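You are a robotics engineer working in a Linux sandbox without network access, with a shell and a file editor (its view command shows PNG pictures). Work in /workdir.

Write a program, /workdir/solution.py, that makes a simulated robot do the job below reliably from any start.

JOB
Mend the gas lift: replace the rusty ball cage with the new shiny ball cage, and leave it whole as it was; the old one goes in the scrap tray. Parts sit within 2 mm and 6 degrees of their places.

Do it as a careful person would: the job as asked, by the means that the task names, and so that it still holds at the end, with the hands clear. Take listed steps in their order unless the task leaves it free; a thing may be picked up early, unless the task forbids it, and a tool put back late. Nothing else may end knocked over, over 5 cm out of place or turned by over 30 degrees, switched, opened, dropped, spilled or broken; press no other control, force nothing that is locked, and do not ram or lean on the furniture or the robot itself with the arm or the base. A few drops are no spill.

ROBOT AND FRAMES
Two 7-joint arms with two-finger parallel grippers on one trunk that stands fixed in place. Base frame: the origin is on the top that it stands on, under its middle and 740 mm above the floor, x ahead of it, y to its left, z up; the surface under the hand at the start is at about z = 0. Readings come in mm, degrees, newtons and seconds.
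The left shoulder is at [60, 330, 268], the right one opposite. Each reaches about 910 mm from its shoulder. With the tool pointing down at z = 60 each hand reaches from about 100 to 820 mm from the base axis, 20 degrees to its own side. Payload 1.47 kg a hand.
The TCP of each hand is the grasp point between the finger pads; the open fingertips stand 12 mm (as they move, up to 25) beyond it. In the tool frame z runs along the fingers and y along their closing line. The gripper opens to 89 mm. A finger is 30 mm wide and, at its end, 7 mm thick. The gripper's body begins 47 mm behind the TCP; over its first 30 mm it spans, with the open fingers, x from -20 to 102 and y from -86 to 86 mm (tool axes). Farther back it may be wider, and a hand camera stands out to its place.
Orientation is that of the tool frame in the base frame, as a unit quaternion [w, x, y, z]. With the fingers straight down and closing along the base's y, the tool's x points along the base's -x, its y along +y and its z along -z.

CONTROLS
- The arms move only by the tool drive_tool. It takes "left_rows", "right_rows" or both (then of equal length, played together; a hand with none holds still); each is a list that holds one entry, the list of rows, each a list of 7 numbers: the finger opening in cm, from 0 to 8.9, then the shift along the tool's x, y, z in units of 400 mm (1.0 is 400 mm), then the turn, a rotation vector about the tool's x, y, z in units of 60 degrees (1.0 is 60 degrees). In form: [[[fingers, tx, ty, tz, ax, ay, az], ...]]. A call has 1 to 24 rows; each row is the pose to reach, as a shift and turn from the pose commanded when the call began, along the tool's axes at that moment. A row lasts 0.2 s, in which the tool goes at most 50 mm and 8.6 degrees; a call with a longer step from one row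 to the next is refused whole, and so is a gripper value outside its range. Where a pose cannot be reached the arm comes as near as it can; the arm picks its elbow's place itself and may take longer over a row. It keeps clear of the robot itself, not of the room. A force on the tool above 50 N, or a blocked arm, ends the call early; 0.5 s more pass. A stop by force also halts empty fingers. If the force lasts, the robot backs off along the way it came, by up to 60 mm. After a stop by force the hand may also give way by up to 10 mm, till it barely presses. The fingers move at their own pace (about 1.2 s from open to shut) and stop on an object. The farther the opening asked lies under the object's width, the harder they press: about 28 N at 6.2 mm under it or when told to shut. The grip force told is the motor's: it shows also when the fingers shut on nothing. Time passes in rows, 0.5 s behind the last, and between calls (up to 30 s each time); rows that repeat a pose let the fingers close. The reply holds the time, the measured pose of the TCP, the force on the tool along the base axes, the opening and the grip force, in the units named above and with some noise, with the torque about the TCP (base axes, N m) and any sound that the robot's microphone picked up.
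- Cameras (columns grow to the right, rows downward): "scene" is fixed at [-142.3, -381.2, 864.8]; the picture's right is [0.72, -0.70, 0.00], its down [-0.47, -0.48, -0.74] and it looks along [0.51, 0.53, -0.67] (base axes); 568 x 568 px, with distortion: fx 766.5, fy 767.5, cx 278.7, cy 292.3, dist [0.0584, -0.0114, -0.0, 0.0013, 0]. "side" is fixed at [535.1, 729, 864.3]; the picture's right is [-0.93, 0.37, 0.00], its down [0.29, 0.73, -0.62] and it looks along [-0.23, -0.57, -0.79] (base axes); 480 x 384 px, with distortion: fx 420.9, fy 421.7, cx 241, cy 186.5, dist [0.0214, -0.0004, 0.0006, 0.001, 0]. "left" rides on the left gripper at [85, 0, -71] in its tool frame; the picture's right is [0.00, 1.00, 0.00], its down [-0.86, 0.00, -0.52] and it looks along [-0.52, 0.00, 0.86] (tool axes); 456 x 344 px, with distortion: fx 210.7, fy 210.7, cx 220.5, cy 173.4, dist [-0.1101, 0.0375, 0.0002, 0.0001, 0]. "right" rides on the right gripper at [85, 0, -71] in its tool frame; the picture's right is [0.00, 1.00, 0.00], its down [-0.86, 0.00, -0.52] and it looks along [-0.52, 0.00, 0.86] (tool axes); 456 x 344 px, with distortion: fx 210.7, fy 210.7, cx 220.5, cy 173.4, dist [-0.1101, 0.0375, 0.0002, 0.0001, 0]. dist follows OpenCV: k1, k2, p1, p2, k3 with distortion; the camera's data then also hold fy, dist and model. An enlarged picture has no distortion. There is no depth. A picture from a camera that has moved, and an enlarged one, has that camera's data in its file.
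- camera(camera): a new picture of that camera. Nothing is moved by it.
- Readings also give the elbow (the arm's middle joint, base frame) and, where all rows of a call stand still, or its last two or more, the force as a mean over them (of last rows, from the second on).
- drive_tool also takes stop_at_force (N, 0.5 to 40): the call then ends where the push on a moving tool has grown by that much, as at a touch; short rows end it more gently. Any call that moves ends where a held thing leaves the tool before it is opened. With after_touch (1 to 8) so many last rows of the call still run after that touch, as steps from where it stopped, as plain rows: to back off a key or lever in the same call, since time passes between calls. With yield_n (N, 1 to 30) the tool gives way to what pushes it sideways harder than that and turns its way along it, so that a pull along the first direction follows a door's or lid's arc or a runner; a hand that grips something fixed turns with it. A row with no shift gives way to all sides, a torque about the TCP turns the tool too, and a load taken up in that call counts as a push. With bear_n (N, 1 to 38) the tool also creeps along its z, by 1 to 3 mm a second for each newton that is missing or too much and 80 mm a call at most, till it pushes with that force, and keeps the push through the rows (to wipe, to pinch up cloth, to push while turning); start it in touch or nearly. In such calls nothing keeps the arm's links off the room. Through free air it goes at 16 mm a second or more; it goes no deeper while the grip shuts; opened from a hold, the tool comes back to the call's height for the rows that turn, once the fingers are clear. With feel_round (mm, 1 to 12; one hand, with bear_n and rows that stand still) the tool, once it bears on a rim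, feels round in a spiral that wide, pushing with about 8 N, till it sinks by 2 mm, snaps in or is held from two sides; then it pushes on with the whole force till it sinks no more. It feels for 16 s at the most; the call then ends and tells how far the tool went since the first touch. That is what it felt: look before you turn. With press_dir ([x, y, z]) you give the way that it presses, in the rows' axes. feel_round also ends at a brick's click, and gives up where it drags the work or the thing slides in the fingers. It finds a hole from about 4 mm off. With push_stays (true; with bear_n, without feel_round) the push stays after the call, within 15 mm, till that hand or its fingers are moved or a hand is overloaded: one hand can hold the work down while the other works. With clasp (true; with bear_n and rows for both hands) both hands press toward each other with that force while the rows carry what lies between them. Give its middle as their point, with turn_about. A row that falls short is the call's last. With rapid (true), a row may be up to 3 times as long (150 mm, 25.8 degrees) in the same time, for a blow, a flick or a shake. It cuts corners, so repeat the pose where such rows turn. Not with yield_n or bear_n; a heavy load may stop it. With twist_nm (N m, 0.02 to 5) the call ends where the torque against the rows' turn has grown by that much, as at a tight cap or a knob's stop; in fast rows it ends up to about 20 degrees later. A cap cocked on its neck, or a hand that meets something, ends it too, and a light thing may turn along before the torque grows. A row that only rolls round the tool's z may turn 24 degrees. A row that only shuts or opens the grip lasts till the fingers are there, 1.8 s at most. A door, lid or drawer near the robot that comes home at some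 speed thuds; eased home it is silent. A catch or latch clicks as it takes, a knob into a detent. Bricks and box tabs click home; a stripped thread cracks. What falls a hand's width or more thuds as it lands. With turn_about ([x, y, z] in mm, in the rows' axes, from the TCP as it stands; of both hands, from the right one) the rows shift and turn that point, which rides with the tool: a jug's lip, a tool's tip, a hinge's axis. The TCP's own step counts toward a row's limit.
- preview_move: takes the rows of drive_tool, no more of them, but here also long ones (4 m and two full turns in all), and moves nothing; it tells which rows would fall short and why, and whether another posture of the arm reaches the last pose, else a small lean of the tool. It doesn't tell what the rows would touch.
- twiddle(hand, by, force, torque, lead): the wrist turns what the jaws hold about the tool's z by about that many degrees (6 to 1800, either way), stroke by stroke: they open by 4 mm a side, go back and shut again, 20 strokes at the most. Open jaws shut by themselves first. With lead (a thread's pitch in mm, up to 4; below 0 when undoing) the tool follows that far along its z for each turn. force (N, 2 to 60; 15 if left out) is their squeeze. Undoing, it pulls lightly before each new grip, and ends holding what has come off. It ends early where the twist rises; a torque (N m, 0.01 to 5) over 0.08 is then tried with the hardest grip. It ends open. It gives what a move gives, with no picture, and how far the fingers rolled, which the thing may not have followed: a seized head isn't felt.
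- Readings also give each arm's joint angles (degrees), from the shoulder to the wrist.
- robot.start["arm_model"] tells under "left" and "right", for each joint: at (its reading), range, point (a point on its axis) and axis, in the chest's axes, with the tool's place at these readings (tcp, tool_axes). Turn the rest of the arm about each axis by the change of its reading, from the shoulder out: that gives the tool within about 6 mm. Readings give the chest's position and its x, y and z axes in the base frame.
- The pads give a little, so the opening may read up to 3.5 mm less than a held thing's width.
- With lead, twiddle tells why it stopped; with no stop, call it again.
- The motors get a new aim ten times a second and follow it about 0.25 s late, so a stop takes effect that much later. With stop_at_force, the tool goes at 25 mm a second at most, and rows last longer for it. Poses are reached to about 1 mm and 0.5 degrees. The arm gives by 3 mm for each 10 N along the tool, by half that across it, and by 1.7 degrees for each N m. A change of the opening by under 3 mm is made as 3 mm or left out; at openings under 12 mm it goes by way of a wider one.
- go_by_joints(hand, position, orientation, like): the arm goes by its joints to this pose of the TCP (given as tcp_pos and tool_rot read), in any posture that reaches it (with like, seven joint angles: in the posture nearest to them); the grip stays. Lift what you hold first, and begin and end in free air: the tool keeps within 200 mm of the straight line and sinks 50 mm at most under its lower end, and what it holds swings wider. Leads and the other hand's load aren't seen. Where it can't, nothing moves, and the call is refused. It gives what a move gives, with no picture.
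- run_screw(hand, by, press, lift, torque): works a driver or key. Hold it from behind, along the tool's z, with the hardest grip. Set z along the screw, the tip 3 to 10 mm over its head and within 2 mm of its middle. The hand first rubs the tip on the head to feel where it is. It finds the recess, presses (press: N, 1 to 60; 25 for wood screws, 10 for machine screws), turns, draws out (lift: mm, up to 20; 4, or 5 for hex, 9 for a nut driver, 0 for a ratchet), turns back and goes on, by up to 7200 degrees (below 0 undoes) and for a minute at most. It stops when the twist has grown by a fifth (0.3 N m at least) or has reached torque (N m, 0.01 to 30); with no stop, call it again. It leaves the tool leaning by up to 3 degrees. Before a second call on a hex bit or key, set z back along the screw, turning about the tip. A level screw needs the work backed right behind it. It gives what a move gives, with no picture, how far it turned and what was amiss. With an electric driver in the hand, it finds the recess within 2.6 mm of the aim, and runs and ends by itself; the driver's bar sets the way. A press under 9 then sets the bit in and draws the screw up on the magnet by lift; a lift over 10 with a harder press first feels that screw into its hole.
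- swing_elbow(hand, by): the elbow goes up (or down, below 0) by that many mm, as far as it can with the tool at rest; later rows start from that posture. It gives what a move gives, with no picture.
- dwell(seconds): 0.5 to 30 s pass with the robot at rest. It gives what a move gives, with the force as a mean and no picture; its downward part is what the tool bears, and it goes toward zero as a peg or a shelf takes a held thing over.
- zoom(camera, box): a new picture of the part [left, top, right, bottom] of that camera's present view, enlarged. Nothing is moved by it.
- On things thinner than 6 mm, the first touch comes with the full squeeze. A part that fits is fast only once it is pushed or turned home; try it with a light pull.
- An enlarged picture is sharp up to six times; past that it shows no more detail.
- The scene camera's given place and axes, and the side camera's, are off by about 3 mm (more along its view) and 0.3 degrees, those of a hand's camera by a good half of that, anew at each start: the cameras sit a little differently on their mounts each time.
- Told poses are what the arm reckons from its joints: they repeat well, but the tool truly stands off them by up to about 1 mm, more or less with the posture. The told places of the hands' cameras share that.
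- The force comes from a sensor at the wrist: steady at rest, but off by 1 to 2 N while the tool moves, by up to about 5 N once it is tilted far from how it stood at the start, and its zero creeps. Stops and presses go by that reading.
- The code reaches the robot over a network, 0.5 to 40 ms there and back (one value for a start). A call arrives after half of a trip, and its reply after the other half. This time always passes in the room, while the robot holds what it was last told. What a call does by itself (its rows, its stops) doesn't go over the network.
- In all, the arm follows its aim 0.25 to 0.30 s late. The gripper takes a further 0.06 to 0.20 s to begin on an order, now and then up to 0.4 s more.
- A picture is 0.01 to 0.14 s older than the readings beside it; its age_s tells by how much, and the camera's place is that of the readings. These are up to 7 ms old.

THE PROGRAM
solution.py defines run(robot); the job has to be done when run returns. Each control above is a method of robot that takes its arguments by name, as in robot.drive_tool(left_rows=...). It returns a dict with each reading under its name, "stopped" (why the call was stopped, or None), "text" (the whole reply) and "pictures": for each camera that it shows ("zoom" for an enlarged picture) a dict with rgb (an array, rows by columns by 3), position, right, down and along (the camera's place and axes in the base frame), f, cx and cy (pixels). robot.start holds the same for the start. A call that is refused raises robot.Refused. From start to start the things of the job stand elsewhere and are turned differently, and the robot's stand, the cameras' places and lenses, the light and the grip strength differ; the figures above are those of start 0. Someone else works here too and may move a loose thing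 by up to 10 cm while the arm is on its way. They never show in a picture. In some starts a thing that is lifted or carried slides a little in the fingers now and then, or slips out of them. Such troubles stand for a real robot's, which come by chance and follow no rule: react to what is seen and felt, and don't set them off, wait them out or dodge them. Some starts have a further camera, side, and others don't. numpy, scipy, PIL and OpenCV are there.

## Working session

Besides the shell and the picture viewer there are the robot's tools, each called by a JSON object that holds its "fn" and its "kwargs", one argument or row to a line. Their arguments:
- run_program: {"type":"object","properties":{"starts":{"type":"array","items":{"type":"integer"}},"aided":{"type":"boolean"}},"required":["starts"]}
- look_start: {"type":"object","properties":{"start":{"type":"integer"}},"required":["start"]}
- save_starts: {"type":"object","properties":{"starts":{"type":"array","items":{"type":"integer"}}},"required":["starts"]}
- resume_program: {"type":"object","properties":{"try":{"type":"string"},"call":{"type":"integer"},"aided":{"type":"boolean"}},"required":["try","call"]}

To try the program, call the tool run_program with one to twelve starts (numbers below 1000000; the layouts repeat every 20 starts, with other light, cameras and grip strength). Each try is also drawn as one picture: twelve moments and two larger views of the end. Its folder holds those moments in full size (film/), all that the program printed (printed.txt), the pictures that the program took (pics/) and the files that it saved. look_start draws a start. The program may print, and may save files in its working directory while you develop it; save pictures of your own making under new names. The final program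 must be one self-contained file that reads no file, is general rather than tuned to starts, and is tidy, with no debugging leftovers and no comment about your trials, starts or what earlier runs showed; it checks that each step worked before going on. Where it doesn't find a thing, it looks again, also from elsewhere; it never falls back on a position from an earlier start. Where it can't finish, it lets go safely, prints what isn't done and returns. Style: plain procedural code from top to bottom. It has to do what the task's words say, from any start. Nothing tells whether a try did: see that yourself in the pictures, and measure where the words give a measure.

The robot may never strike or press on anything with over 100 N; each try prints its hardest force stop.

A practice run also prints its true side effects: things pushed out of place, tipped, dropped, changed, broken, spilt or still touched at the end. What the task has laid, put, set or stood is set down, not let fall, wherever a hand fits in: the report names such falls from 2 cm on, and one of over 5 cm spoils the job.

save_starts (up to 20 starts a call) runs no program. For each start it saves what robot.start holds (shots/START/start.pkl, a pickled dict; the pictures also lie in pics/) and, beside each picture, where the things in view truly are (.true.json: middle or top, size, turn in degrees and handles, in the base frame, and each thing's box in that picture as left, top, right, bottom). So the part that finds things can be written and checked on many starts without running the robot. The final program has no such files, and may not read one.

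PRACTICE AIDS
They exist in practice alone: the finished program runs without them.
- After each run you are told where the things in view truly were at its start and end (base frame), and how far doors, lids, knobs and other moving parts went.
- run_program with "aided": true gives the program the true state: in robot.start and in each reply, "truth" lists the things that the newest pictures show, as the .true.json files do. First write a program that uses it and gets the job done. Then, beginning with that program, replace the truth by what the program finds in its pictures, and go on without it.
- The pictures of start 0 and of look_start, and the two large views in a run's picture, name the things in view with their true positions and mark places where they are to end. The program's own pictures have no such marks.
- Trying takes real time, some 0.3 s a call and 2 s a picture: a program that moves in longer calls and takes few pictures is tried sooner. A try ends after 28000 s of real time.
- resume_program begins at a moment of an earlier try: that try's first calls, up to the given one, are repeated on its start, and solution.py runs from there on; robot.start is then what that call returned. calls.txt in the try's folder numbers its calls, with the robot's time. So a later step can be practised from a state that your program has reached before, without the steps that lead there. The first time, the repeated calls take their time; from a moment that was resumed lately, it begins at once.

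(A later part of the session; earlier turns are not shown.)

View /workdir/pics/a.png

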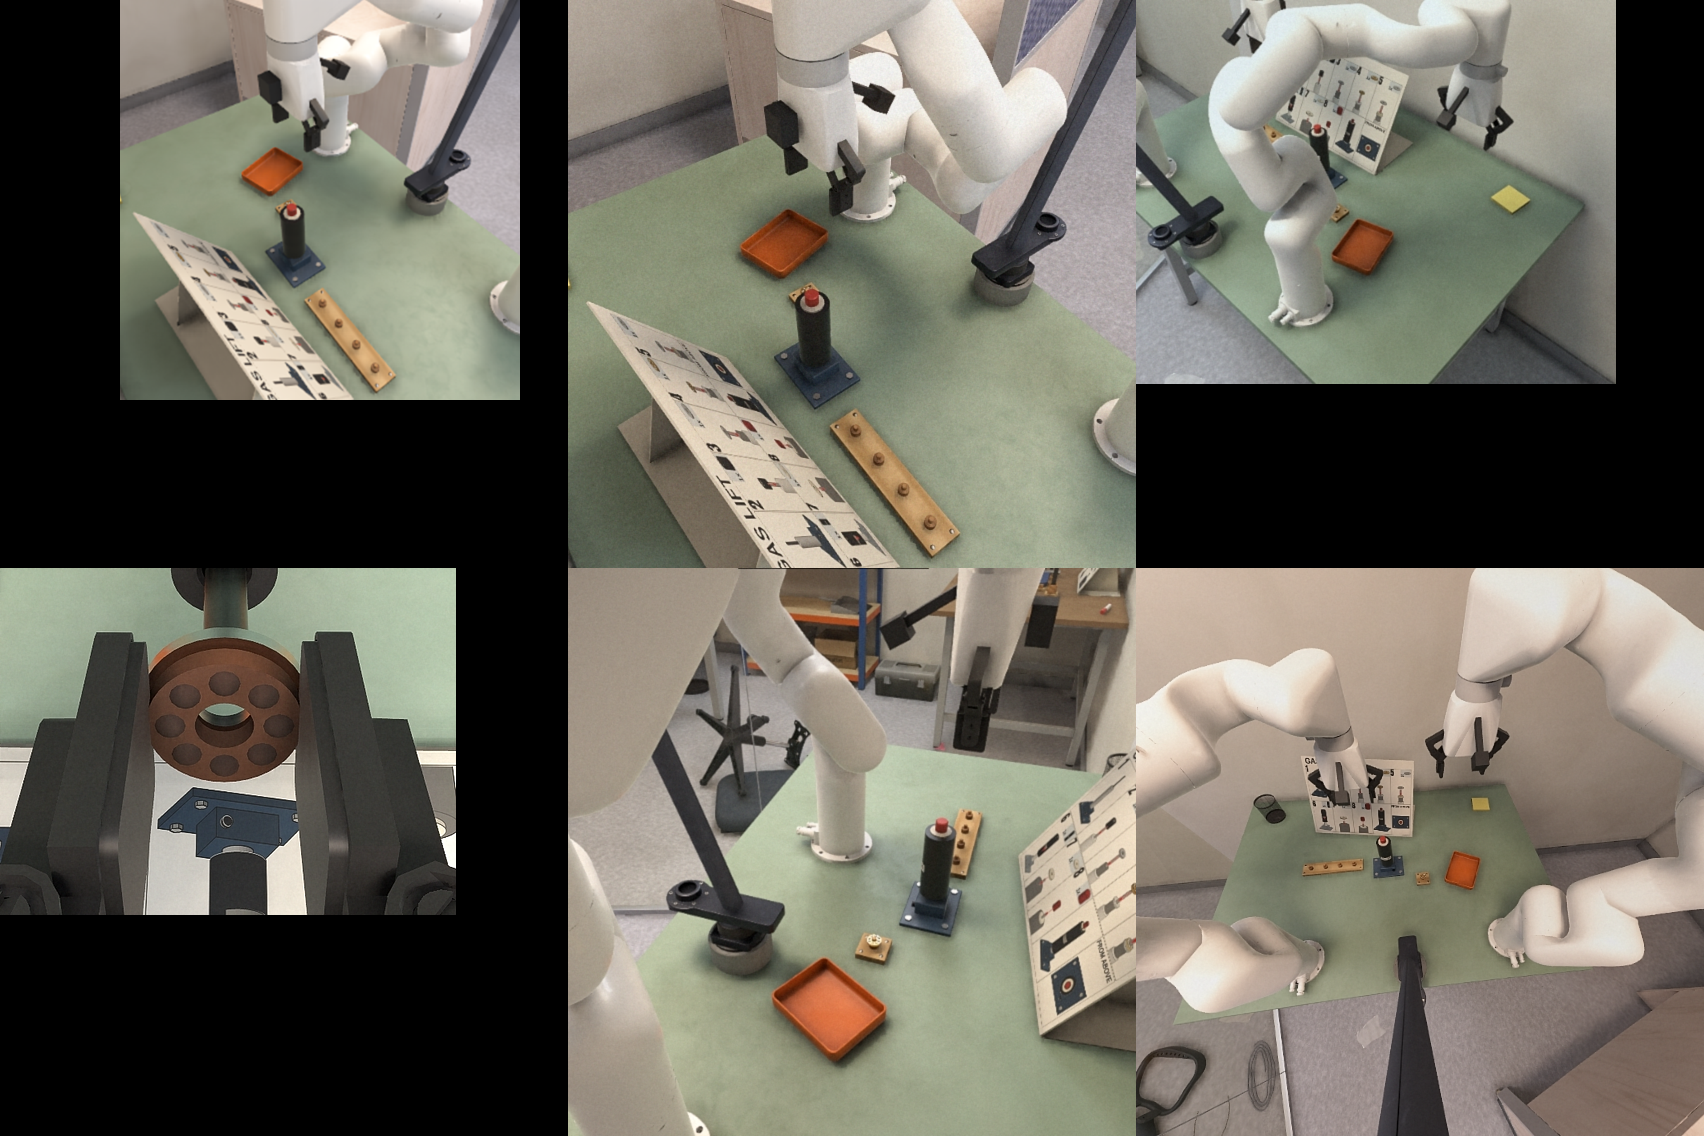

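```bash
mkdir -p /workdir/dev; cd /workdir/dev
cat > vis0.py <<'EOF'
import numpy as np, cv2, pickle
from scipy import ndimage, optimize
from scipy.spatial.transform import Rotation
np.set_printoptions(precision=2, suppress=True, linewidth=200)
def project(pic, pts):
    c = (np.asarray(pts, float) - pic['position']) @ np.array([pic['right'], pic['down'], pic['along']]).T
    xy = c[..., :2] / c[..., 2:]
    if 'dist' in pic:
        r2 = (xy ** 2).sum(-1, keepdims=True)
        xy = xy * (1 + pic['dist'][0] * r2 + pic['dist'][1] * r2 ** 2)
    return xy * pic['f'] + [pic['cx'], pic['cy']]
def load(run, n):
    d = pickle.load(open(f'/workdir/runs/{run}/{n}.pkl', 'rb')); return d['pic'], d['last']
def draw(pic, c, circles, scale=2):
    im = cv2.resize(pic['rgb'], None, fx=scale, fy=scale, interpolation=cv2.INTER_CUBIC)
    a = np.linspace(0, 2*np.pi, 60)
    for r, dz in circles:
        uv = project(pic, np.c_[c[0] + r*np.cos(a), c[1] + r*np.sin(a), 0*a + c[2] + dz])
        for u, v in uv: cv2.circle(im, (int(round((u+.5)*scale-.5)), int(round((v+.5)*scale-.5))), 1, (0, 255, 255), -1)
    return im
def tensor(pic, s):
    g = np.sqrt(pic['rgb'].astype(np.float32) + 10)
    gx = ndimage.gaussian_filter(g, (s, s, 0), (0, 1, 0)); gy = ndimage.gaussian_filter(g, (s, s, 0), (1, 0, 0))
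    return np.dstack([(gx*gx).sum(2), (gx*gy).sum(2), (gy*gy).sum(2)]) * s * s
def arc(pic, c, r, dz, side, n=60):
    near = np.arctan2(*(pic['position'] - c)[1::-1])
    lo, hi = {'all': (-180, 174), 'near': (-70, 70), 'far': (110, 250)}[side]
    a = near + np.radians(np.linspace(lo, hi, n if side == 'all' else n // 2))
    return np.c_[r*np.cos(a), r*np.sin(a), 0*a + dz], np.c_[-np.sin(a), np.cos(a), 0*a]
def score(pic, J, c, shape):
    P, T = map(np.vstack, zip(*[arc(pic, c, *s) for s in shape]))
    uv = project(pic, c + P); t = project(pic, c + P + .1 * T) - uv; t /= np.linalg.norm(t, axis=1, keepdims=True)
    j = np.array([ndimage.map_coordinates(J[..., k], uv[:, ::-1].T, order=1) for k in range(3)])
    g = np.sqrt(np.maximum(j[0]*t[:,1]**2 - 2*j[1]*t[:,0]*t[:,1] + j[2]*t[:,0]**2, 0))
    return np.mean(np.sqrt(g))
def fit(pic, c, shape, span=4):
    c = np.array(c, float)
    J = tensor(pic, 2.)
    best = max(((score(pic, J, c + [x, y, 0], shape), x, y) for x in np.arange(-span, span+.1, .5) for y in np.arange(-span, span+.1, .5)))
    c = c + [best[1], best[2], 0]
    for s in (2., 1.2):
        J = tensor(pic, s)
        c = optimize.minimize(lambda p: -score(pic, J, p, shape), c, method='Nelder-Mead', options=dict(xatol=.01, fatol=1e-5, initial_simplex=c + np.array([[0,0,0],[.3,0,0],[0,.3,0],[.6,0,-.8]]))).x
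    return c, score(pic, J, c, shape)
def profile(pic, c, r, dz, side, vary, vals):
    J = tensor(pic, 1.)
    s = np.array([score(pic, J, c, [(r + (v if vary == 'r' else 0), dz + (v if vary == 'z' else 0), side)]) for v in vals])
    pk = [i for i in range(1, len(s)-1) if s[i] > s[i-1] and s[i] >= s[i+1]]
    pk.sort(key=lambda i: -s[i])
    return [(round(float((r if vary == 'r' else dz) + vals[i]), 2), round(float(s[i]), 2)) for i in sorted(pk[:4])]
EOF
cat > t1.py <<'EOF'
from vis0 import *
for run, L in (('007_start3', [375, 0]), ('008_start8', [375, 0]), ('008_start5', [375, 0])):
    print(run)
    p, l = load(run, 'tube_look'); c, s = fit(p, [*L, 172.8], [(17, 0, 'far'), (17, -3, 'near')]); print(' washer', c, s)
    print('  washer near z', profile(p, c, 17, 0, 'near', 'z', np.arange(-5, 2, .05)))
    print('  tube far r', profile(p, c, 25, -3, 'far', 'r', np.arange(-3, 2, .05)), 'near', profile(p, c, 25, -3, 'near', 'r', np.arange(-3, 2, .05)))
    print('  label z', profile(p, c, 25, -80, 'near', 'z', np.arange(-55, 30, .2)))
    print('  rod tip z (r=4 near)', profile(p, c, 4, 15, 'near', 'z', np.arange(-5, 6, .05)), 'r2.8', profile(p, c, 2.8, 15, 'all', 'z', np.arange(-5, 6, .05)))
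    p, l = load(run, 'cap_look'); c, s = fit(p, [*L, 172.8], [(17, 0, 'near'), (17, -3, 'near'), (25, -3, 'far')]); print(' washer', c, s)
    print('  cap near z', profile(p, c, 10, 10, 'near', 'z', np.arange(-12, 12, .05)), 'far', profile(p, c, 10, 18, 'far', 'z', np.arange(-5, 5, .05)), 'top r', profile(p, c, 8.5, 19.2, 'near', 'r', np.arange(-2, 2, .05)))
    p, l = load(run, 'race2_look'); K = np.array(l['right_tcp_pos']); c, s = fit(p, [*K[:2], 20.5], [(13, 0, 'all')]); print(' race', c, s)
    print('  near z', profile(p, c, 13, 0, 'near', 'z', np.arange(-5, 2, .05)), 'hole', profile(p, c, 4.5, 0, 'all', 'r', np.arange(-2, 2, .05)))
    for n, z in (('intray', 10), ('shiny_look', 28), ('shiny_held', 53)):
        p, l = load(run, n); K = np.array(l['right_tcp_pos']); c, s = fit(p, [*K[:2], z], [(12, 0, 'all')]); print(' ', n, c, s)
        print('  near z', profile(p, c, 12, 0, 'near', 'z', np.arange(-8, 2, .05)), 'hole', profile(p, c, 4.5, 0, 'all', 'r', np.arange(-2, 2, .05)))
EOF
python3 t1.py
```

```text
007_start3
 washer [377.77   0.95 176.27] 2.1234938165336485
  washer near z [(-3.0, 1.93), (-0.15, 1.49)]
  tube far r [(22.25, 0.2), (23.15, 0.2), (25.0, 1.63), (26.4, 0.55)] near [(22.65, 0.21), (23.2, 0.19), (25.05, 0.95), (26.05, 0.37)]
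  label z [(-79.0, 1.63), (-74.0, 1.19), (-68.4, 1.12), (-64.8, 1.49)]
  rod tip z (r=4 near) [(12.5, 0.6), (14.45, 1.17), (17.9, 0.82)] r2.8 [(16.1, 1.07), (17.5, 0.62), (18.5, 0.86), (19.8, 0.55)]
 washer [377.6    1.18 176.45] 1.5759626112279739
  cap near z [(1.2, 1.39), (16.15, 0.55), (17.6, 0.83), (21.6, 0.44)] far [(17.4, 1.32), (19.05, 0.8), (19.2, 0.8), (19.35, 0.81)] top r [(6.75, 0.2), (7.1, 0.2), (7.85, 0.21), (8.55, 0.52)]
 race [258.12 110.07  23.83] 1.2768508160872225
  near z [(-4.55, 0.32), (-2.6, 0.98), (-0.0, 1.29)] hole [(2.7, 0.39), (2.95, 0.39), (4.45, 1.89), (6.0, 0.16)]
  intray [ 344.02 -251.38   18.8 ] 0.9147635923414366
  near z [(-6.65, 0.32), (-5.1, 0.37), (-4.25, 0.37), (-0.2, 1.06)] hole [(3.5, 0.79), (5.0, 0.8), (6.4, 0.48)]
  shiny_look [ 309.38 -128.53   27.36] 0.9417388605208443
  near z [(-6.6, 0.43), (-6.35, 0.43), (-3.75, 1.01), (-0.05, 1.08)] hole [(3.3, 0.55), (4.5, 1.28), (6.15, 0.75)]
  shiny_held [ 309.89 -130.01   50.54] 1.2151666111327228
  near z [(-7.0, 0.42), (-1.35, 0.44), (-0.0, 1.43), (1.1, 0.41)] hole [(4.7, 0.89), (5.75, 0.58), (5.95, 0.6), (6.15, 0.62)]
008_start8
 washer [375.88  -0.09 170.76] 2.0332134009480063
  washer near z [(-3.0, 1.82), (-1.5, 1.08), (-0.05, 1.51)]
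  tube far r [(22.95, 0.22), (24.9, 1.64), (26.6, 0.22), (26.75, 0.22)] near [(25.0, 1.02), (26.3, 0.33), (26.4, 0.32), (26.9, 0.32)]
  label z [(-79.2, 1.49), (-74.2, 1.07), (-68.4, 1.0), (-64.8, 1.37)]
  rod tip z (r=4 near) [(10.65, 0.57), (10.85, 0.57), (14.55, 1.21), (18.1, 0.81)] r2.8 [(12.25, 0.51), (16.3, 1.07), (19.8, 0.77), (20.75, 0.58)]
 washer [376.13  -0.37 170.41] 1.615032211249156
  cap near z [(1.3, 1.35), (6.9, 0.39), (16.15, 0.6), (17.65, 0.8)] far [(17.65, 1.26), (20.25, 0.4), (20.45, 0.4), (20.95, 0.35)] top r [(6.8, 0.23), (8.45, 0.46), (9.25, 0.23), (9.5, 0.22)]
 race [256.45 110.47  18.57] 1.2310261266530382
  near z [(-4.5, 0.33), (-2.55, 0.97), (-1.3, 0.39), (-0.05, 1.23)] hole [(3.1, 0.42), (4.4, 1.86), (5.4, 0.18), (6.2, 0.17)]
  intray [ 388.15 -247.04   11.09] 0.9129807168456459
  near z [(-6.65, 0.36), (-0.35, 1.08)] hole [(3.55, 0.81), (5.0, 0.77), (5.9, 0.48), (6.1, 0.49)]
  shiny_look [ 301.5  -130.59   29.88] 0.6778786071200216
  near z [(-3.95, 0.5), (-2.6, 0.44), (-2.5, 0.44), (-0.15, 0.75)] hole [(3.3, 0.85), (4.1, 0.63), (6.3, 0.81)]
  shiny_held [ 302.71 -130.88   51.29] 0.8459545574527602
  near z [(-4.1, 0.37), (0.05, 0.71), (0.2, 0.7), (1.55, 0.49)] hole [(4.15, 0.66), (4.3, 0.65), (4.9, 0.72), (5.4, 0.73)]
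008_start5
 washer [371.56  -0.39 172.86] 2.1070922611939173
  washer near z [(-3.05, 1.89), (-0.05, 1.62)]
  tube far r [(22.35, 0.18), (24.95, 1.05), (26.6, 0.43), (26.9, 0.44)] near [(22.25, 0.18), (25.0, 1.03), (26.6, 0.31), (26.7, 0.31)]
  label z [(-80.6, 1.44), (-75.2, 1.13), (-68.6, 1.05), (-66.0, 1.33)]
  rod tip z (r=4 near) [(10.55, 0.55), (13.0, 0.57), (14.75, 1.22), (18.35, 0.8)] r2.8 [(12.45, 0.49), (16.45, 1.05), (20.0, 0.71), (20.3, 0.75)]
 washer [371.66  -0.11 172.6 ] 1.5076212203287427
  cap near z [(1.3, 1.37), (4.8, 0.37), (16.25, 0.58), (17.75, 0.8)] far [(17.8, 1.52), (19.65, 0.43), (21.05, 0.4), (21.3, 0.4)] top r [(6.6, 0.17), (7.2, 0.17), (7.45, 0.17), (8.4, 0.5)]
 race [252.74 110.41  20.58] 1.1776197605121836
  near z [(-4.3, 0.28), (-2.55, 0.92), (-1.3, 0.34), (0.05, 1.19)] hole [(2.85, 0.39), (4.45, 1.83), (5.5, 0.14), (5.9, 0.14)]
  intray [ 479.95 -170.61    6.56] 1.0279721903683139
  near z [(-3.75, 1.27), (-0.0, 1.22)] hole [(2.65, 0.5), (2.8, 0.5), (4.55, 1.17), (6.2, 0.64)]
  shiny_look [ 303.05 -130.06   24.9 ] 0.8798196062228546
  near z [(-7.85, 0.5), (-7.65, 0.49), (-3.75, 0.95), (-0.05, 0.97)] hole [(3.4, 0.58), (3.95, 0.7), (4.55, 1.23), (6.1, 0.75)]
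  shiny_held [ 303.01 -129.76   52.62] 1.083070848548653
  near z [(-5.25, 0.34), (-3.7, 1.31), (-1.75, 0.47), (-0.0, 1.32)] hole [(3.25, 0.25), (4.55, 1.05)]
```

```bash
cd /workdir; ls; ls dev runs; cat dev/lib.py
```

```text
dev
pics
runs
shots
solution.py
start0
dev:
e1.py
e2.py
e3.py
e4.py
e5.py
lib.py
mk.sh
sheet.py
t1.py
vis0.py

runs:
002_start0
003_start0
004_start0
005_start0
006_start15
007_start3
008_start0
008_start1
008_start4
008_start5
008_start7
008_start8
import numpy as np, cv2, pickle
from PIL import Image
from scipy.spatial.transform import Rotation as Rot
np.set_printoptions(precision=2, suppress=True, linewidth=200)
S = {}
def init(robot):
    S['r'] = robot; S['last'] = robot.start; S['n'] = 0
    S['cmd'] = {h: [pos(h), rot(h)] for h in ('left', 'right')}
    S['grip'] = {h: robot.start[h + '_finger_gap'] for h in ('left', 'right')}
def keep(r):
    if 'left_tcp_pos' in r: S['last'] = r
    return r
def pos(h): return np.array(S['last'][h + '_tcp_pos'], float)
def rot(h):
    w, x, y, z = S['last'][h + '_tool_rot']
    return Rot.from_quat([x, y, z, w]).as_matrix()
def force(h): return np.array(S['last'][h + '_contact_force'], float)
def down(yaw=0., pitch=0.):
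    return Rot.from_euler('z', yaw, degrees=True).as_matrix() @ Rot.from_euler('y', pitch, degrees=True).as_matrix() @ np.diag([-1., 1, -1])
def show(h, tag=''):
    r = S['last']
    e = Rot.from_matrix(rot(h) @ down().T).as_rotvec(degrees=True)
    print(f"[{r['clock']:.1f}] {tag} {h} p={pos(h)} rot={e} F={force(h)} T={r[h+'_wrist_torque']} gap={r[h+'_finger_gap']} gf={r[h+'_gripper_force']} stop={(r['stopped'] or '')[:60]}")
    for l in r['text'].split('\n'):
        if not l.startswith(('left', 'right', 'chest', 'clock', 'stopped in')) and l.strip(): print('      >>', l[:300])
def drive(h, rows, **kw):
    return keep(S['r'].drive_tool(**{h + '_rows': [rows]}, **kw))
def move(h, p=None, R=None, grip=None, step=40., hold=0, tag='', **kw):
    if grip is not None: S['grip'][h] = grip
    g = min(8.9, S['grip'][h] / 10)
    while True:
        p0, R0 = S['cmd'][h]
        d = R0.T @ (np.array(p, float) - p0) if p is not None else np.zeros(3)
        w = Rot.from_matrix(R0.T @ R).as_rotvec(degrees=True) if R is not None else np.zeros(3)
        n = max(1, int(np.ceil(max(np.linalg.norm(d) / step, np.linalg.norm(w) / 8))))
        m = min(n, 24 - hold)
        rows = [[g, *(d * (i + 1) / n / 400), *(w * (i + 1) / n / 60)] for i in range(m)]
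        if m == n: rows += [rows[-1]] * hold
        r = drive(h, [[float(v) for v in row] for row in rows], **kw)
        f = m / n
        if r['stopped'] and np.linalg.norm(d) > 0:
            f = float((pos(h) - p0) @ (R0 @ d) / (d @ d))
        S['cmd'][h] = [p0 + R0 @ d * f, R0 @ Rot.from_rotvec(w * f, degrees=True).as_matrix()]
        if 'bear_n' in kw or 'yield_n' in kw or 'out of reach' in r['text']: S['cmd'][h] = [pos(h), rot(h)]
        if m == n or r['stopped']: break
    show(h, tag)
    return r
def rel(h, d, grip=None, step=40., hold=0, tag='', **kw):
    return move(h, S['cmd'][h][0] + np.array(d, float), None, grip, step, hold, tag, **kw)
def tip(g): return float(np.interp(g, [0, 10, 20, 24, 34, 44, 50, 60, 70, 89], [24.5, 25.1, 25.2, 25.3, 24.9, 24.0, 23.1, 21.2, 18.9, 12.6]))
def extra():
    t = S['last']['text']; print('      >>', t[t.index('chest axes'):].split('\n', 1)[-1].strip() if '\n' in t[t.index('chest axes'):] else '')
def grip(h, g, n=1, tag='grip', **kw):
    S['grip'][h] = g
    r = drive(h, [[g / 10, 0, 0, 0, 0, 0, 0]] * n, **kw)
    show(h, tag); return r
def save(p, name):
    Image.fromarray(p['rgb']).save(name + '.png')
    pickle.dump({'pic': p, 'last': {k: v for k, v in S['last'].items() if k != 'pictures'}}, open(name + '.pkl', 'wb'))
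def snap(cam, name):
    r = S['r'].camera(camera=cam); p = r['pictures'][cam]; save(p, name)
    if 'truth' in r: truth(r)
    return p
def truth(r):
    t = r['truth']
    if isinstance(t, dict): t = t.get('things', t)
    for o in t: 
        if 'centre' in o and o['name'] not in ('leaflet', 'scrap tray'): print('    T', o['name'], o['centre'], o['size'], o['yaw'], o['tilt'], o['foot_top_z'])
def project(p, X):
    X = np.atleast_2d(np.array(X, float)) - p['position']
    c = X @ np.array([p['right'], p['down'], p['along']]).T
    x, y = c[:, 0] / c[:, 2], c[:, 1] / c[:, 2]
    if 'dist' in p:
        k1, k2, p1, p2, k3 = p['dist']; r2 = x * x + y * y
        s = 1 + k1 * r2 + k2 * r2 ** 2 + k3 * r2 ** 3
        x, y = x * s + 2 * p1 * x * y + p2 * (r2 + 2 * x * x), y * s + p1 * (r2 + 2 * y * y) + 2 * p2 * x * y
    return np.c_[p['cx'] + p['f'] * x, p['cy'] + p.get('fy', p['f']) * y]
def campose(cam):
    p = dict(S['r'].start['pictures'][cam])
    if cam in ('left', 'right'):
        st = S['r'].start
        w, x, y, z = st[cam + '_tool_rot']; R0 = Rot.from_quat([x, y, z, w]).as_matrix()
        D = rot(cam) @ R0.T
        p['position'] = pos(cam) + D @ (p['position'] - np.array(st[cam + '_tcp_pos']))
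        for k in ('right', 'down', 'along'): p[k] = D @ p[k]
    return p
def zoom_at(cam, X, name, mag=4.):
    p = campose(cam); H, W = p['rgb'].shape[:2]
    u, v = project(p, X)[0]
    w, hh = W / mag / 2, H / mag / 2
    u = min(max(u, w), W - w); v = min(max(v, hh), H - hh)
    r = S['r'].zoom(camera=cam, box=[int(round(a)) for a in (u - w, v - hh, u + w, v + hh)])
    q = r['pictures']['zoom']; save(q, name); return q
def thing(name, r=None):
    t = (r or S['r'].start)['truth']
    if isinstance(t, dict): t = t.get('things', t)
    return [o for o in t if o['name'] == name][0]
```

```bash
cd /workdir; cat dev/e5.py; cat dev/vis0.py; cat dev/sheet.py; cat dev/mk.sh
```

```text
class Lost(Exception): pass
H = 'right'
def things(cam=None):
    r = S['r'].camera(camera=cam or H); t = r['truth']
    return t.get('things', t) if isinstance(t, dict) else t
def where(name, top=False):
    c = [o for o in things() if o['name'] == name and 'centre' in o]
    c.sort(key=lambda o: -o['centre'][2]); print('    W', name, c[0]['centre'], c[0]['yaw'], c[0]['tilt']) if c else print('    W none', name)
    return np.array(c[0]['centre'])
def held(w):
    g = S['last'][H + '_finger_gap']
    if abs(g - w) > 3 or S['last'][H + '_gripper_force'] < 5 or 'held thing' in (S['last']['stopped'] or ''): raise Lost()
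def take(n, P, ztip, w, op, zup, hover):
    move(H, [*P, hover + 25], down(), grip=op, tag=n)
    zoom_at(H, [*P, ztip + 3], n + '_look', 3 if w > 40 else 4)
    move(H, [*P, ztip + tip(w)], step=8, hold=2, stop_at_force=4, tag='at')
    grip(H, 0); held(w)
    move(H, [*P, zup + 25], step=8 if w < 40 else 20, tag='up'); held(w)
    zoom_at(H, pos(H) + [0, 0, -20], n + '_held', 3 if w > 40 else 4)
def carry(P, ztip, w):
    z = max(S['cmd'][H][0][2], ztip + 25)
    if z > S['cmd'][H][0][2]: move(H, [*S['cmd'][H][0][:2], z], step=30, tag='rise'); held(w)
    move(H, [*P, z], step=25, tag='carry'); held(w)
    if z > ztip + 25: move(H, [*P, ztip + 25], step=30, tag='lower'); held(w)
def setdown(P, ztip, w, op, f=3):
    move(H, [*P, ztip + tip(w)], step=4, stop_at_force=f, tag='set'); held(w)
    grip(H, op)
def run(robot):
    init(robot)
    try: job(robot)
    except Lost:
        print('LOST'); keep(robot.dwell(seconds=3))
        move(H, [*S['cmd'][H][0][:2], 350], grip=89); move(H, [S['L'][0] - 40, S['L'][1] - 30, 350])
        snap(H, 'lost'); snap('scene', 'lostS')
def job(robot):
    L = S['L'] = np.array(thing('lift tube')['centre'][:2])
    move('left', [250, 540, 420], down())
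    move(H, [L[0] - 40, L[1] - 30, 350], down()); snap(H, 'survey')
    K = L + [-120, 0]; Q = L + [-120, 110]
    if L[0] < 300: K, Q = L + [60, -130], L + [-110, -20]
    K, Q = Q, K
    if L[0] < 300: K, Q = Q, K
    take('cap', L, 176, 20, 30, 200, 220)
    zoom_at(H, [*L, 180], 'rod_under_cap', 4)
    carry(K, 10, 20); setdown(K, -1, 20, 30)
    move(H, [*K, 240])
    take('tube', L, 140, 50, 62, 140 + 150, 215)
    snap(H, 'tube_up')
    carry(Q, 103, 50); setdown(Q, 90, 50, 62)
    move(H, [*Q, 240])
    take('race', L, 159.5, 26, 36, 195, 215)
    carry(K, 25, 26); setdown(K, 10, 26, 36)
    move(H, [*K, 240])
    take('rusty', L, 157.8, 24, 34, 195, 215)
    T = where('scrap tray')[:2]
    carry(T, 35, 24); snap(H, 'tray'); setdown(T, 0, 24, 34)
    move(H, [*T, 90]); zoom_at(H, [*T, 8], 'intray', 4)
    C = L + [-70, -130]
    move(H, [*C, 90]); C = where('shiny ball cage')[:2]
    take('shiny', C, 18, 24, 34, 45, 55)
    carry(L, 200, 24); zoom_at(H, [*L, 190], 'shiny_over', 3); setdown(L, 150, 24, 34)
    move(H, [*L, 240]); move(H, [*K, 240]); K2 = where('bearing race')
    take('race2', K, 14, 26, 36, 40, 45)
    carry(L, 200, 26); zoom_at(H, [*L, 190], 'race_over', 3); setdown(L, 155, 26, 36)
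    move(H, [*L, 240]); zoom_at(H, [*L, 170], 'stack', 4); move(H, [*Q, 240]); where('lift tube'); where('end washer')
    take('tube2', Q, 95, 50, 62, 110, 160)
    carry(L, 290, 50); snap(H, 'tube_over'); zoom_at('scene', [*L, 190], 'tube_overS', 5)
    move(H, [*L, 215], step=8, stop_at_force=5, tag='tube down'); held(50)
    setdown(L, 135, 50, 62, 5)
    move(H, [*L, 240]); zoom_at(H, [*L, 175], 'tube_on', 3); move(H, [*K, 240])
    take('cap2', K, 2, 20, 30, 20, 45)
    carry(L, 200, 20); zoom_at(H, [*L, 190], 'cap_over', 3)
    move(H, [*L, 170 + 25], step=4, stop_at_force=3, tag='cap touch')
    move(H, [*L, 203], step=4, tag='push')
    for i in range(6): rel(H, [0, 0, -1.5], hold=2, tag='push')
    move(H, [*L, 200], step=3, hold=2, tag='pull'); move(H, [*L, 203], step=3, hold=2, tag='pull'); move(H, [*L, 201], step=3, hold=2, tag='back')
    grip(H, 30); move(H, [*L, 245]); zoom_at(H, [*L, 180], 'done', 3)
    move(H, [L[0] - 40, L[1] - 30, 350]); snap(H, 'end')
import numpy as np, cv2, pickle
from scipy import ndimage, optimize
from scipy.spatial.transform import Rotation
np.set_printoptions(precision=2, suppress=True, linewidth=200)
def project(pic, pts):
    c = (np.asarray(pts, float) - pic['position']) @ np.array([pic['right'], pic['down'], pic['along']]).T
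    xy = c[..., :2] / c[..., 2:]
    if 'dist' in pic:
        r2 = (xy ** 2).sum(-1, keepdims=True)
        xy = xy * (1 + pic['dist'][0] * r2 + pic['dist'][1] * r2 ** 2)
    return xy * pic['f'] + [pic['cx'], pic['cy']]
def load(run, n):
    d = pickle.load(open(f'/workdir/runs/{run}/{n}.pkl', 'rb')); return d['pic'], d['last']
def draw(pic, c, circles, scale=2):
    im = cv2.resize(pic['rgb'], None, fx=scale, fy=scale, interpolation=cv2.INTER_CUBIC)
    a = np.linspace(0, 2*np.pi, 60)
    for r, dz in circles:
        uv = project(pic, np.c_[c[0] + r*np.cos(a), c[1] + r*np.sin(a), 0*a + c[2] + dz])
        for u, v in uv: cv2.circle(im, (int(round((u+.5)*scale-.5)), int(round((v+.5)*scale-.5))), 1, (0, 255, 255), -1)
    return im
def tensor(pic, s):
    g = np.sqrt(pic['rgb'].astype(np.float32) + 10)
    gx = ndimage.gaussian_filter(g, (s, s, 0), (0, 1, 0)); gy = ndimage.gaussian_filter(g, (s, s, 0), (1, 0, 0))
    return np.dstack([(gx*gx).sum(2), (gx*gy).sum(2), (gy*gy).sum(2)]) * s * s
def arc(pic, c, r, dz, side, n=60):
    near = np.arctan2(*(pic['position'] - c)[1::-1])
    lo, hi = {'all': (-180, 174), 'near': (-70, 70), 'far': (110, 250)}[side]
    a = near + np.radians(np.linspace(lo, hi, n if side == 'all' else n // 2))
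    return np.c_[r*np.cos(a), r*np.sin(a), 0*a + dz], np.c_[-np.sin(a), np.cos(a), 0*a]
def score(pic, J, c, shape):
    P, T = map(np.vstack, zip(*[arc(pic, c, *s) for s in shape]))
    uv = project(pic, c + P); t = project(pic, c + P + .1 * T) - uv; t /= np.linalg.norm(t, axis=1, keepdims=True)
    j = np.array([ndimage.map_coordinates(J[..., k], uv[:, ::-1].T, order=1) for k in range(3)])
    g = np.sqrt(np.maximum(j[0]*t[:,1]**2 - 2*j[1]*t[:,0]*t[:,1] + j[2]*t[:,0]**2, 0))
    return np.mean(np.sqrt(g))
def fit(pic, c, shape, span=4):
    c = np.array(c, float)
    J = tensor(pic, 2.)
    best = max(((score(pic, J, c + [x, y, 0], shape), x, y) for x in np.arange(-span, span+.1, .5) for y in np.arange(-span, span+.1, .5)))
    c = c + [best[1], best[2], 0]
    for s in (2., 1.2):
        J = tensor(pic, s)
        c = optimize.minimize(lambda p: -score(pic, J, p, shape), c, method='Nelder-Mead', options=dict(xatol=.01, fatol=1e-5, initial_simplex=c + np.array([[0,0,0],[.3,0,0],[0,.3,0],[.6,0,-.8]]))).x
    return c, score(pic, J, c, shape)
def profile(pic, c, r, dz, side, vary, vals):
    J = tensor(pic, 1.)
    s = np.array([score(pic, J, c, [(r + (v if vary == 'r' else 0), dz + (v if vary == 'z' else 0), side)]) for v in vals])
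    pk = [i for i in range(1, len(s)-1) if s[i] > s[i-1] and s[i] >= s[i+1]]
    pk.sort(key=lambda i: -s[i])
    return [(round(float((r if vary == 'r' else dz) + vals[i]), 2), round(float(s[i]), 2)) for i in sorted(pk[:4])]
import sys
from PIL import Image, ImageDraw
d=sys.argv[1]; cols=int(sys.argv[2]); names=sys.argv[3:]
ims=[Image.open(f'{d}/{n}.png').convert('RGB') for n in names]
w=max(i.width for i in ims); h=max(i.height for i in ims)
rows=(len(ims)+cols-1)//cols
W=Image.new('RGB',(w*cols,h*rows))
for i,(im,n) in enumerate(zip(ims,names)):
    W.paste(im,((i%cols)*w,(i//cols)*h)); ImageDraw.Draw(W).text(((i%cols)*w+3,(i//cols)*h+3),n,fill=(255,255,0))
W.save('/workdir/pics/a.png')
#!/bin/bash
cat /workdir/dev/lib.py /workdir/dev/$1 > /workdir/solution.py
```

```bash
cd /workdir; python dev/sheet.py runs/008_start5 4 survey cap_look cap_held rod_under_cap tube_look tube_held tube_up race_look race_held rusty_look rusty_held tray intray shiny_look shiny_held shiny_over; ls runs/008_start5; ls shots/0 shots/0/pics; cat shots/0/pics/000_scene.true.json | head -c 3500; nproc
```

```text
calls.txt
cap2_held.pkl
cap2_held.png
cap2_look.pkl
cap2_look.png
cap_held.pkl
cap_held.png
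cap_look.pkl
cap_look.png
cap_over.pkl
cap_over.png
done.pkl
done.png
end.pkl
end.png
film
film.png
intray.pkl
intray.png
pics
printed.txt
race2_held.pkl
race2_held.png
race2_look.pkl
race2_look.png
race_held.pkl
race_held.png
race_look.pkl
race_look.png
race_over.pkl
race_over.png
rod_under_cap.pkl
rod_under_cap.png
rusty_held.pkl
rusty_held.png
rusty_look.pkl
rusty_look.png
shiny_held.pkl
shiny_held.png
shiny_look.pkl
shiny_look.png
shiny_over.pkl
shiny_over.png
solution.py
stack.pkl
stack.png
survey.pkl
survey.png
tray.pkl
tray.png
tube2_held.pkl
tube2_held.png
tube2_look.pkl
tube2_look.png
tube_held.pkl
tube_held.png
tube_look.pkl
tube_look.png
tube_on.pkl
tube_on.png
tube_over.pkl
tube_over.png
tube_overS.pkl
tube_overS.png
tube_up.pkl
tube_up.png
shots/0:
pics
start.pkl

shots/0/pics:
000_left.json
000_left.png
000_left.true.json
000_right.json
000_right.png
000_right.true.json
000_scene.json
000_scene.png
000_scene.true.json
000_side.json
000_side.png
000_side.true.json
{"time_s": 0.0, "things": [{"name": "shiny ball cage", "centre": [305.0, 20.0, 25.0], "size": [24.0, 24.0, 6.0], "yaw": -90.0, "tilt": 0, "foot_top_z": [22.0, 28.0], "box": [302, 449, 320, 467]}, {"name": "lift tube", "centre": [375.0, 150.0, 107.0], "size": [50.0, 50.0, 125.0], "yaw": -90.0, "tilt": 0, "foot_top_z": [45.0, 170.0], "box": [262, 291, 300, 380]}, {"name": "end washer", "centre": [375.0, 150.0, 171.0], "size": [34.0, 34.0, 3.0], "yaw": -90.0, "tilt": 0, "foot_top_z": [170.0, 173.0], "box": [268, 294, 294, 312]}, {"name": "retaining cap", "centre": [375.0, 150.0, 183.0], "size": [20.0, 20.0, 18.0], "yaw": -90.0, "tilt": 0, "foot_top_z": [174.0, 192.0], "box": [273, 286, 288, 305]}, {"name": "scrap tray", "top": [425.0, -164.0, 4.0], "size": [98.0, 128.0], "yaw": -92.0}, {"name": "scrap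 tray", "centre": [425.0, -164.0, 13.0], "size": [110.0, 140.0, 25.0], "yaw": -92.0, "tilt": 0, "foot_top_z": [0.0, 25.0], "box": [415, 437, 552, 531]}, {"name": "leaflet", "centre": [638.0, 270.0, 133.0], "size": [420.0, 193.0, 265.0], "yaw": -97.0, "tilt": 0, "foot_top_z": [0.0, 265.0], "box": [227, 69, 474, 364]}]}2
```

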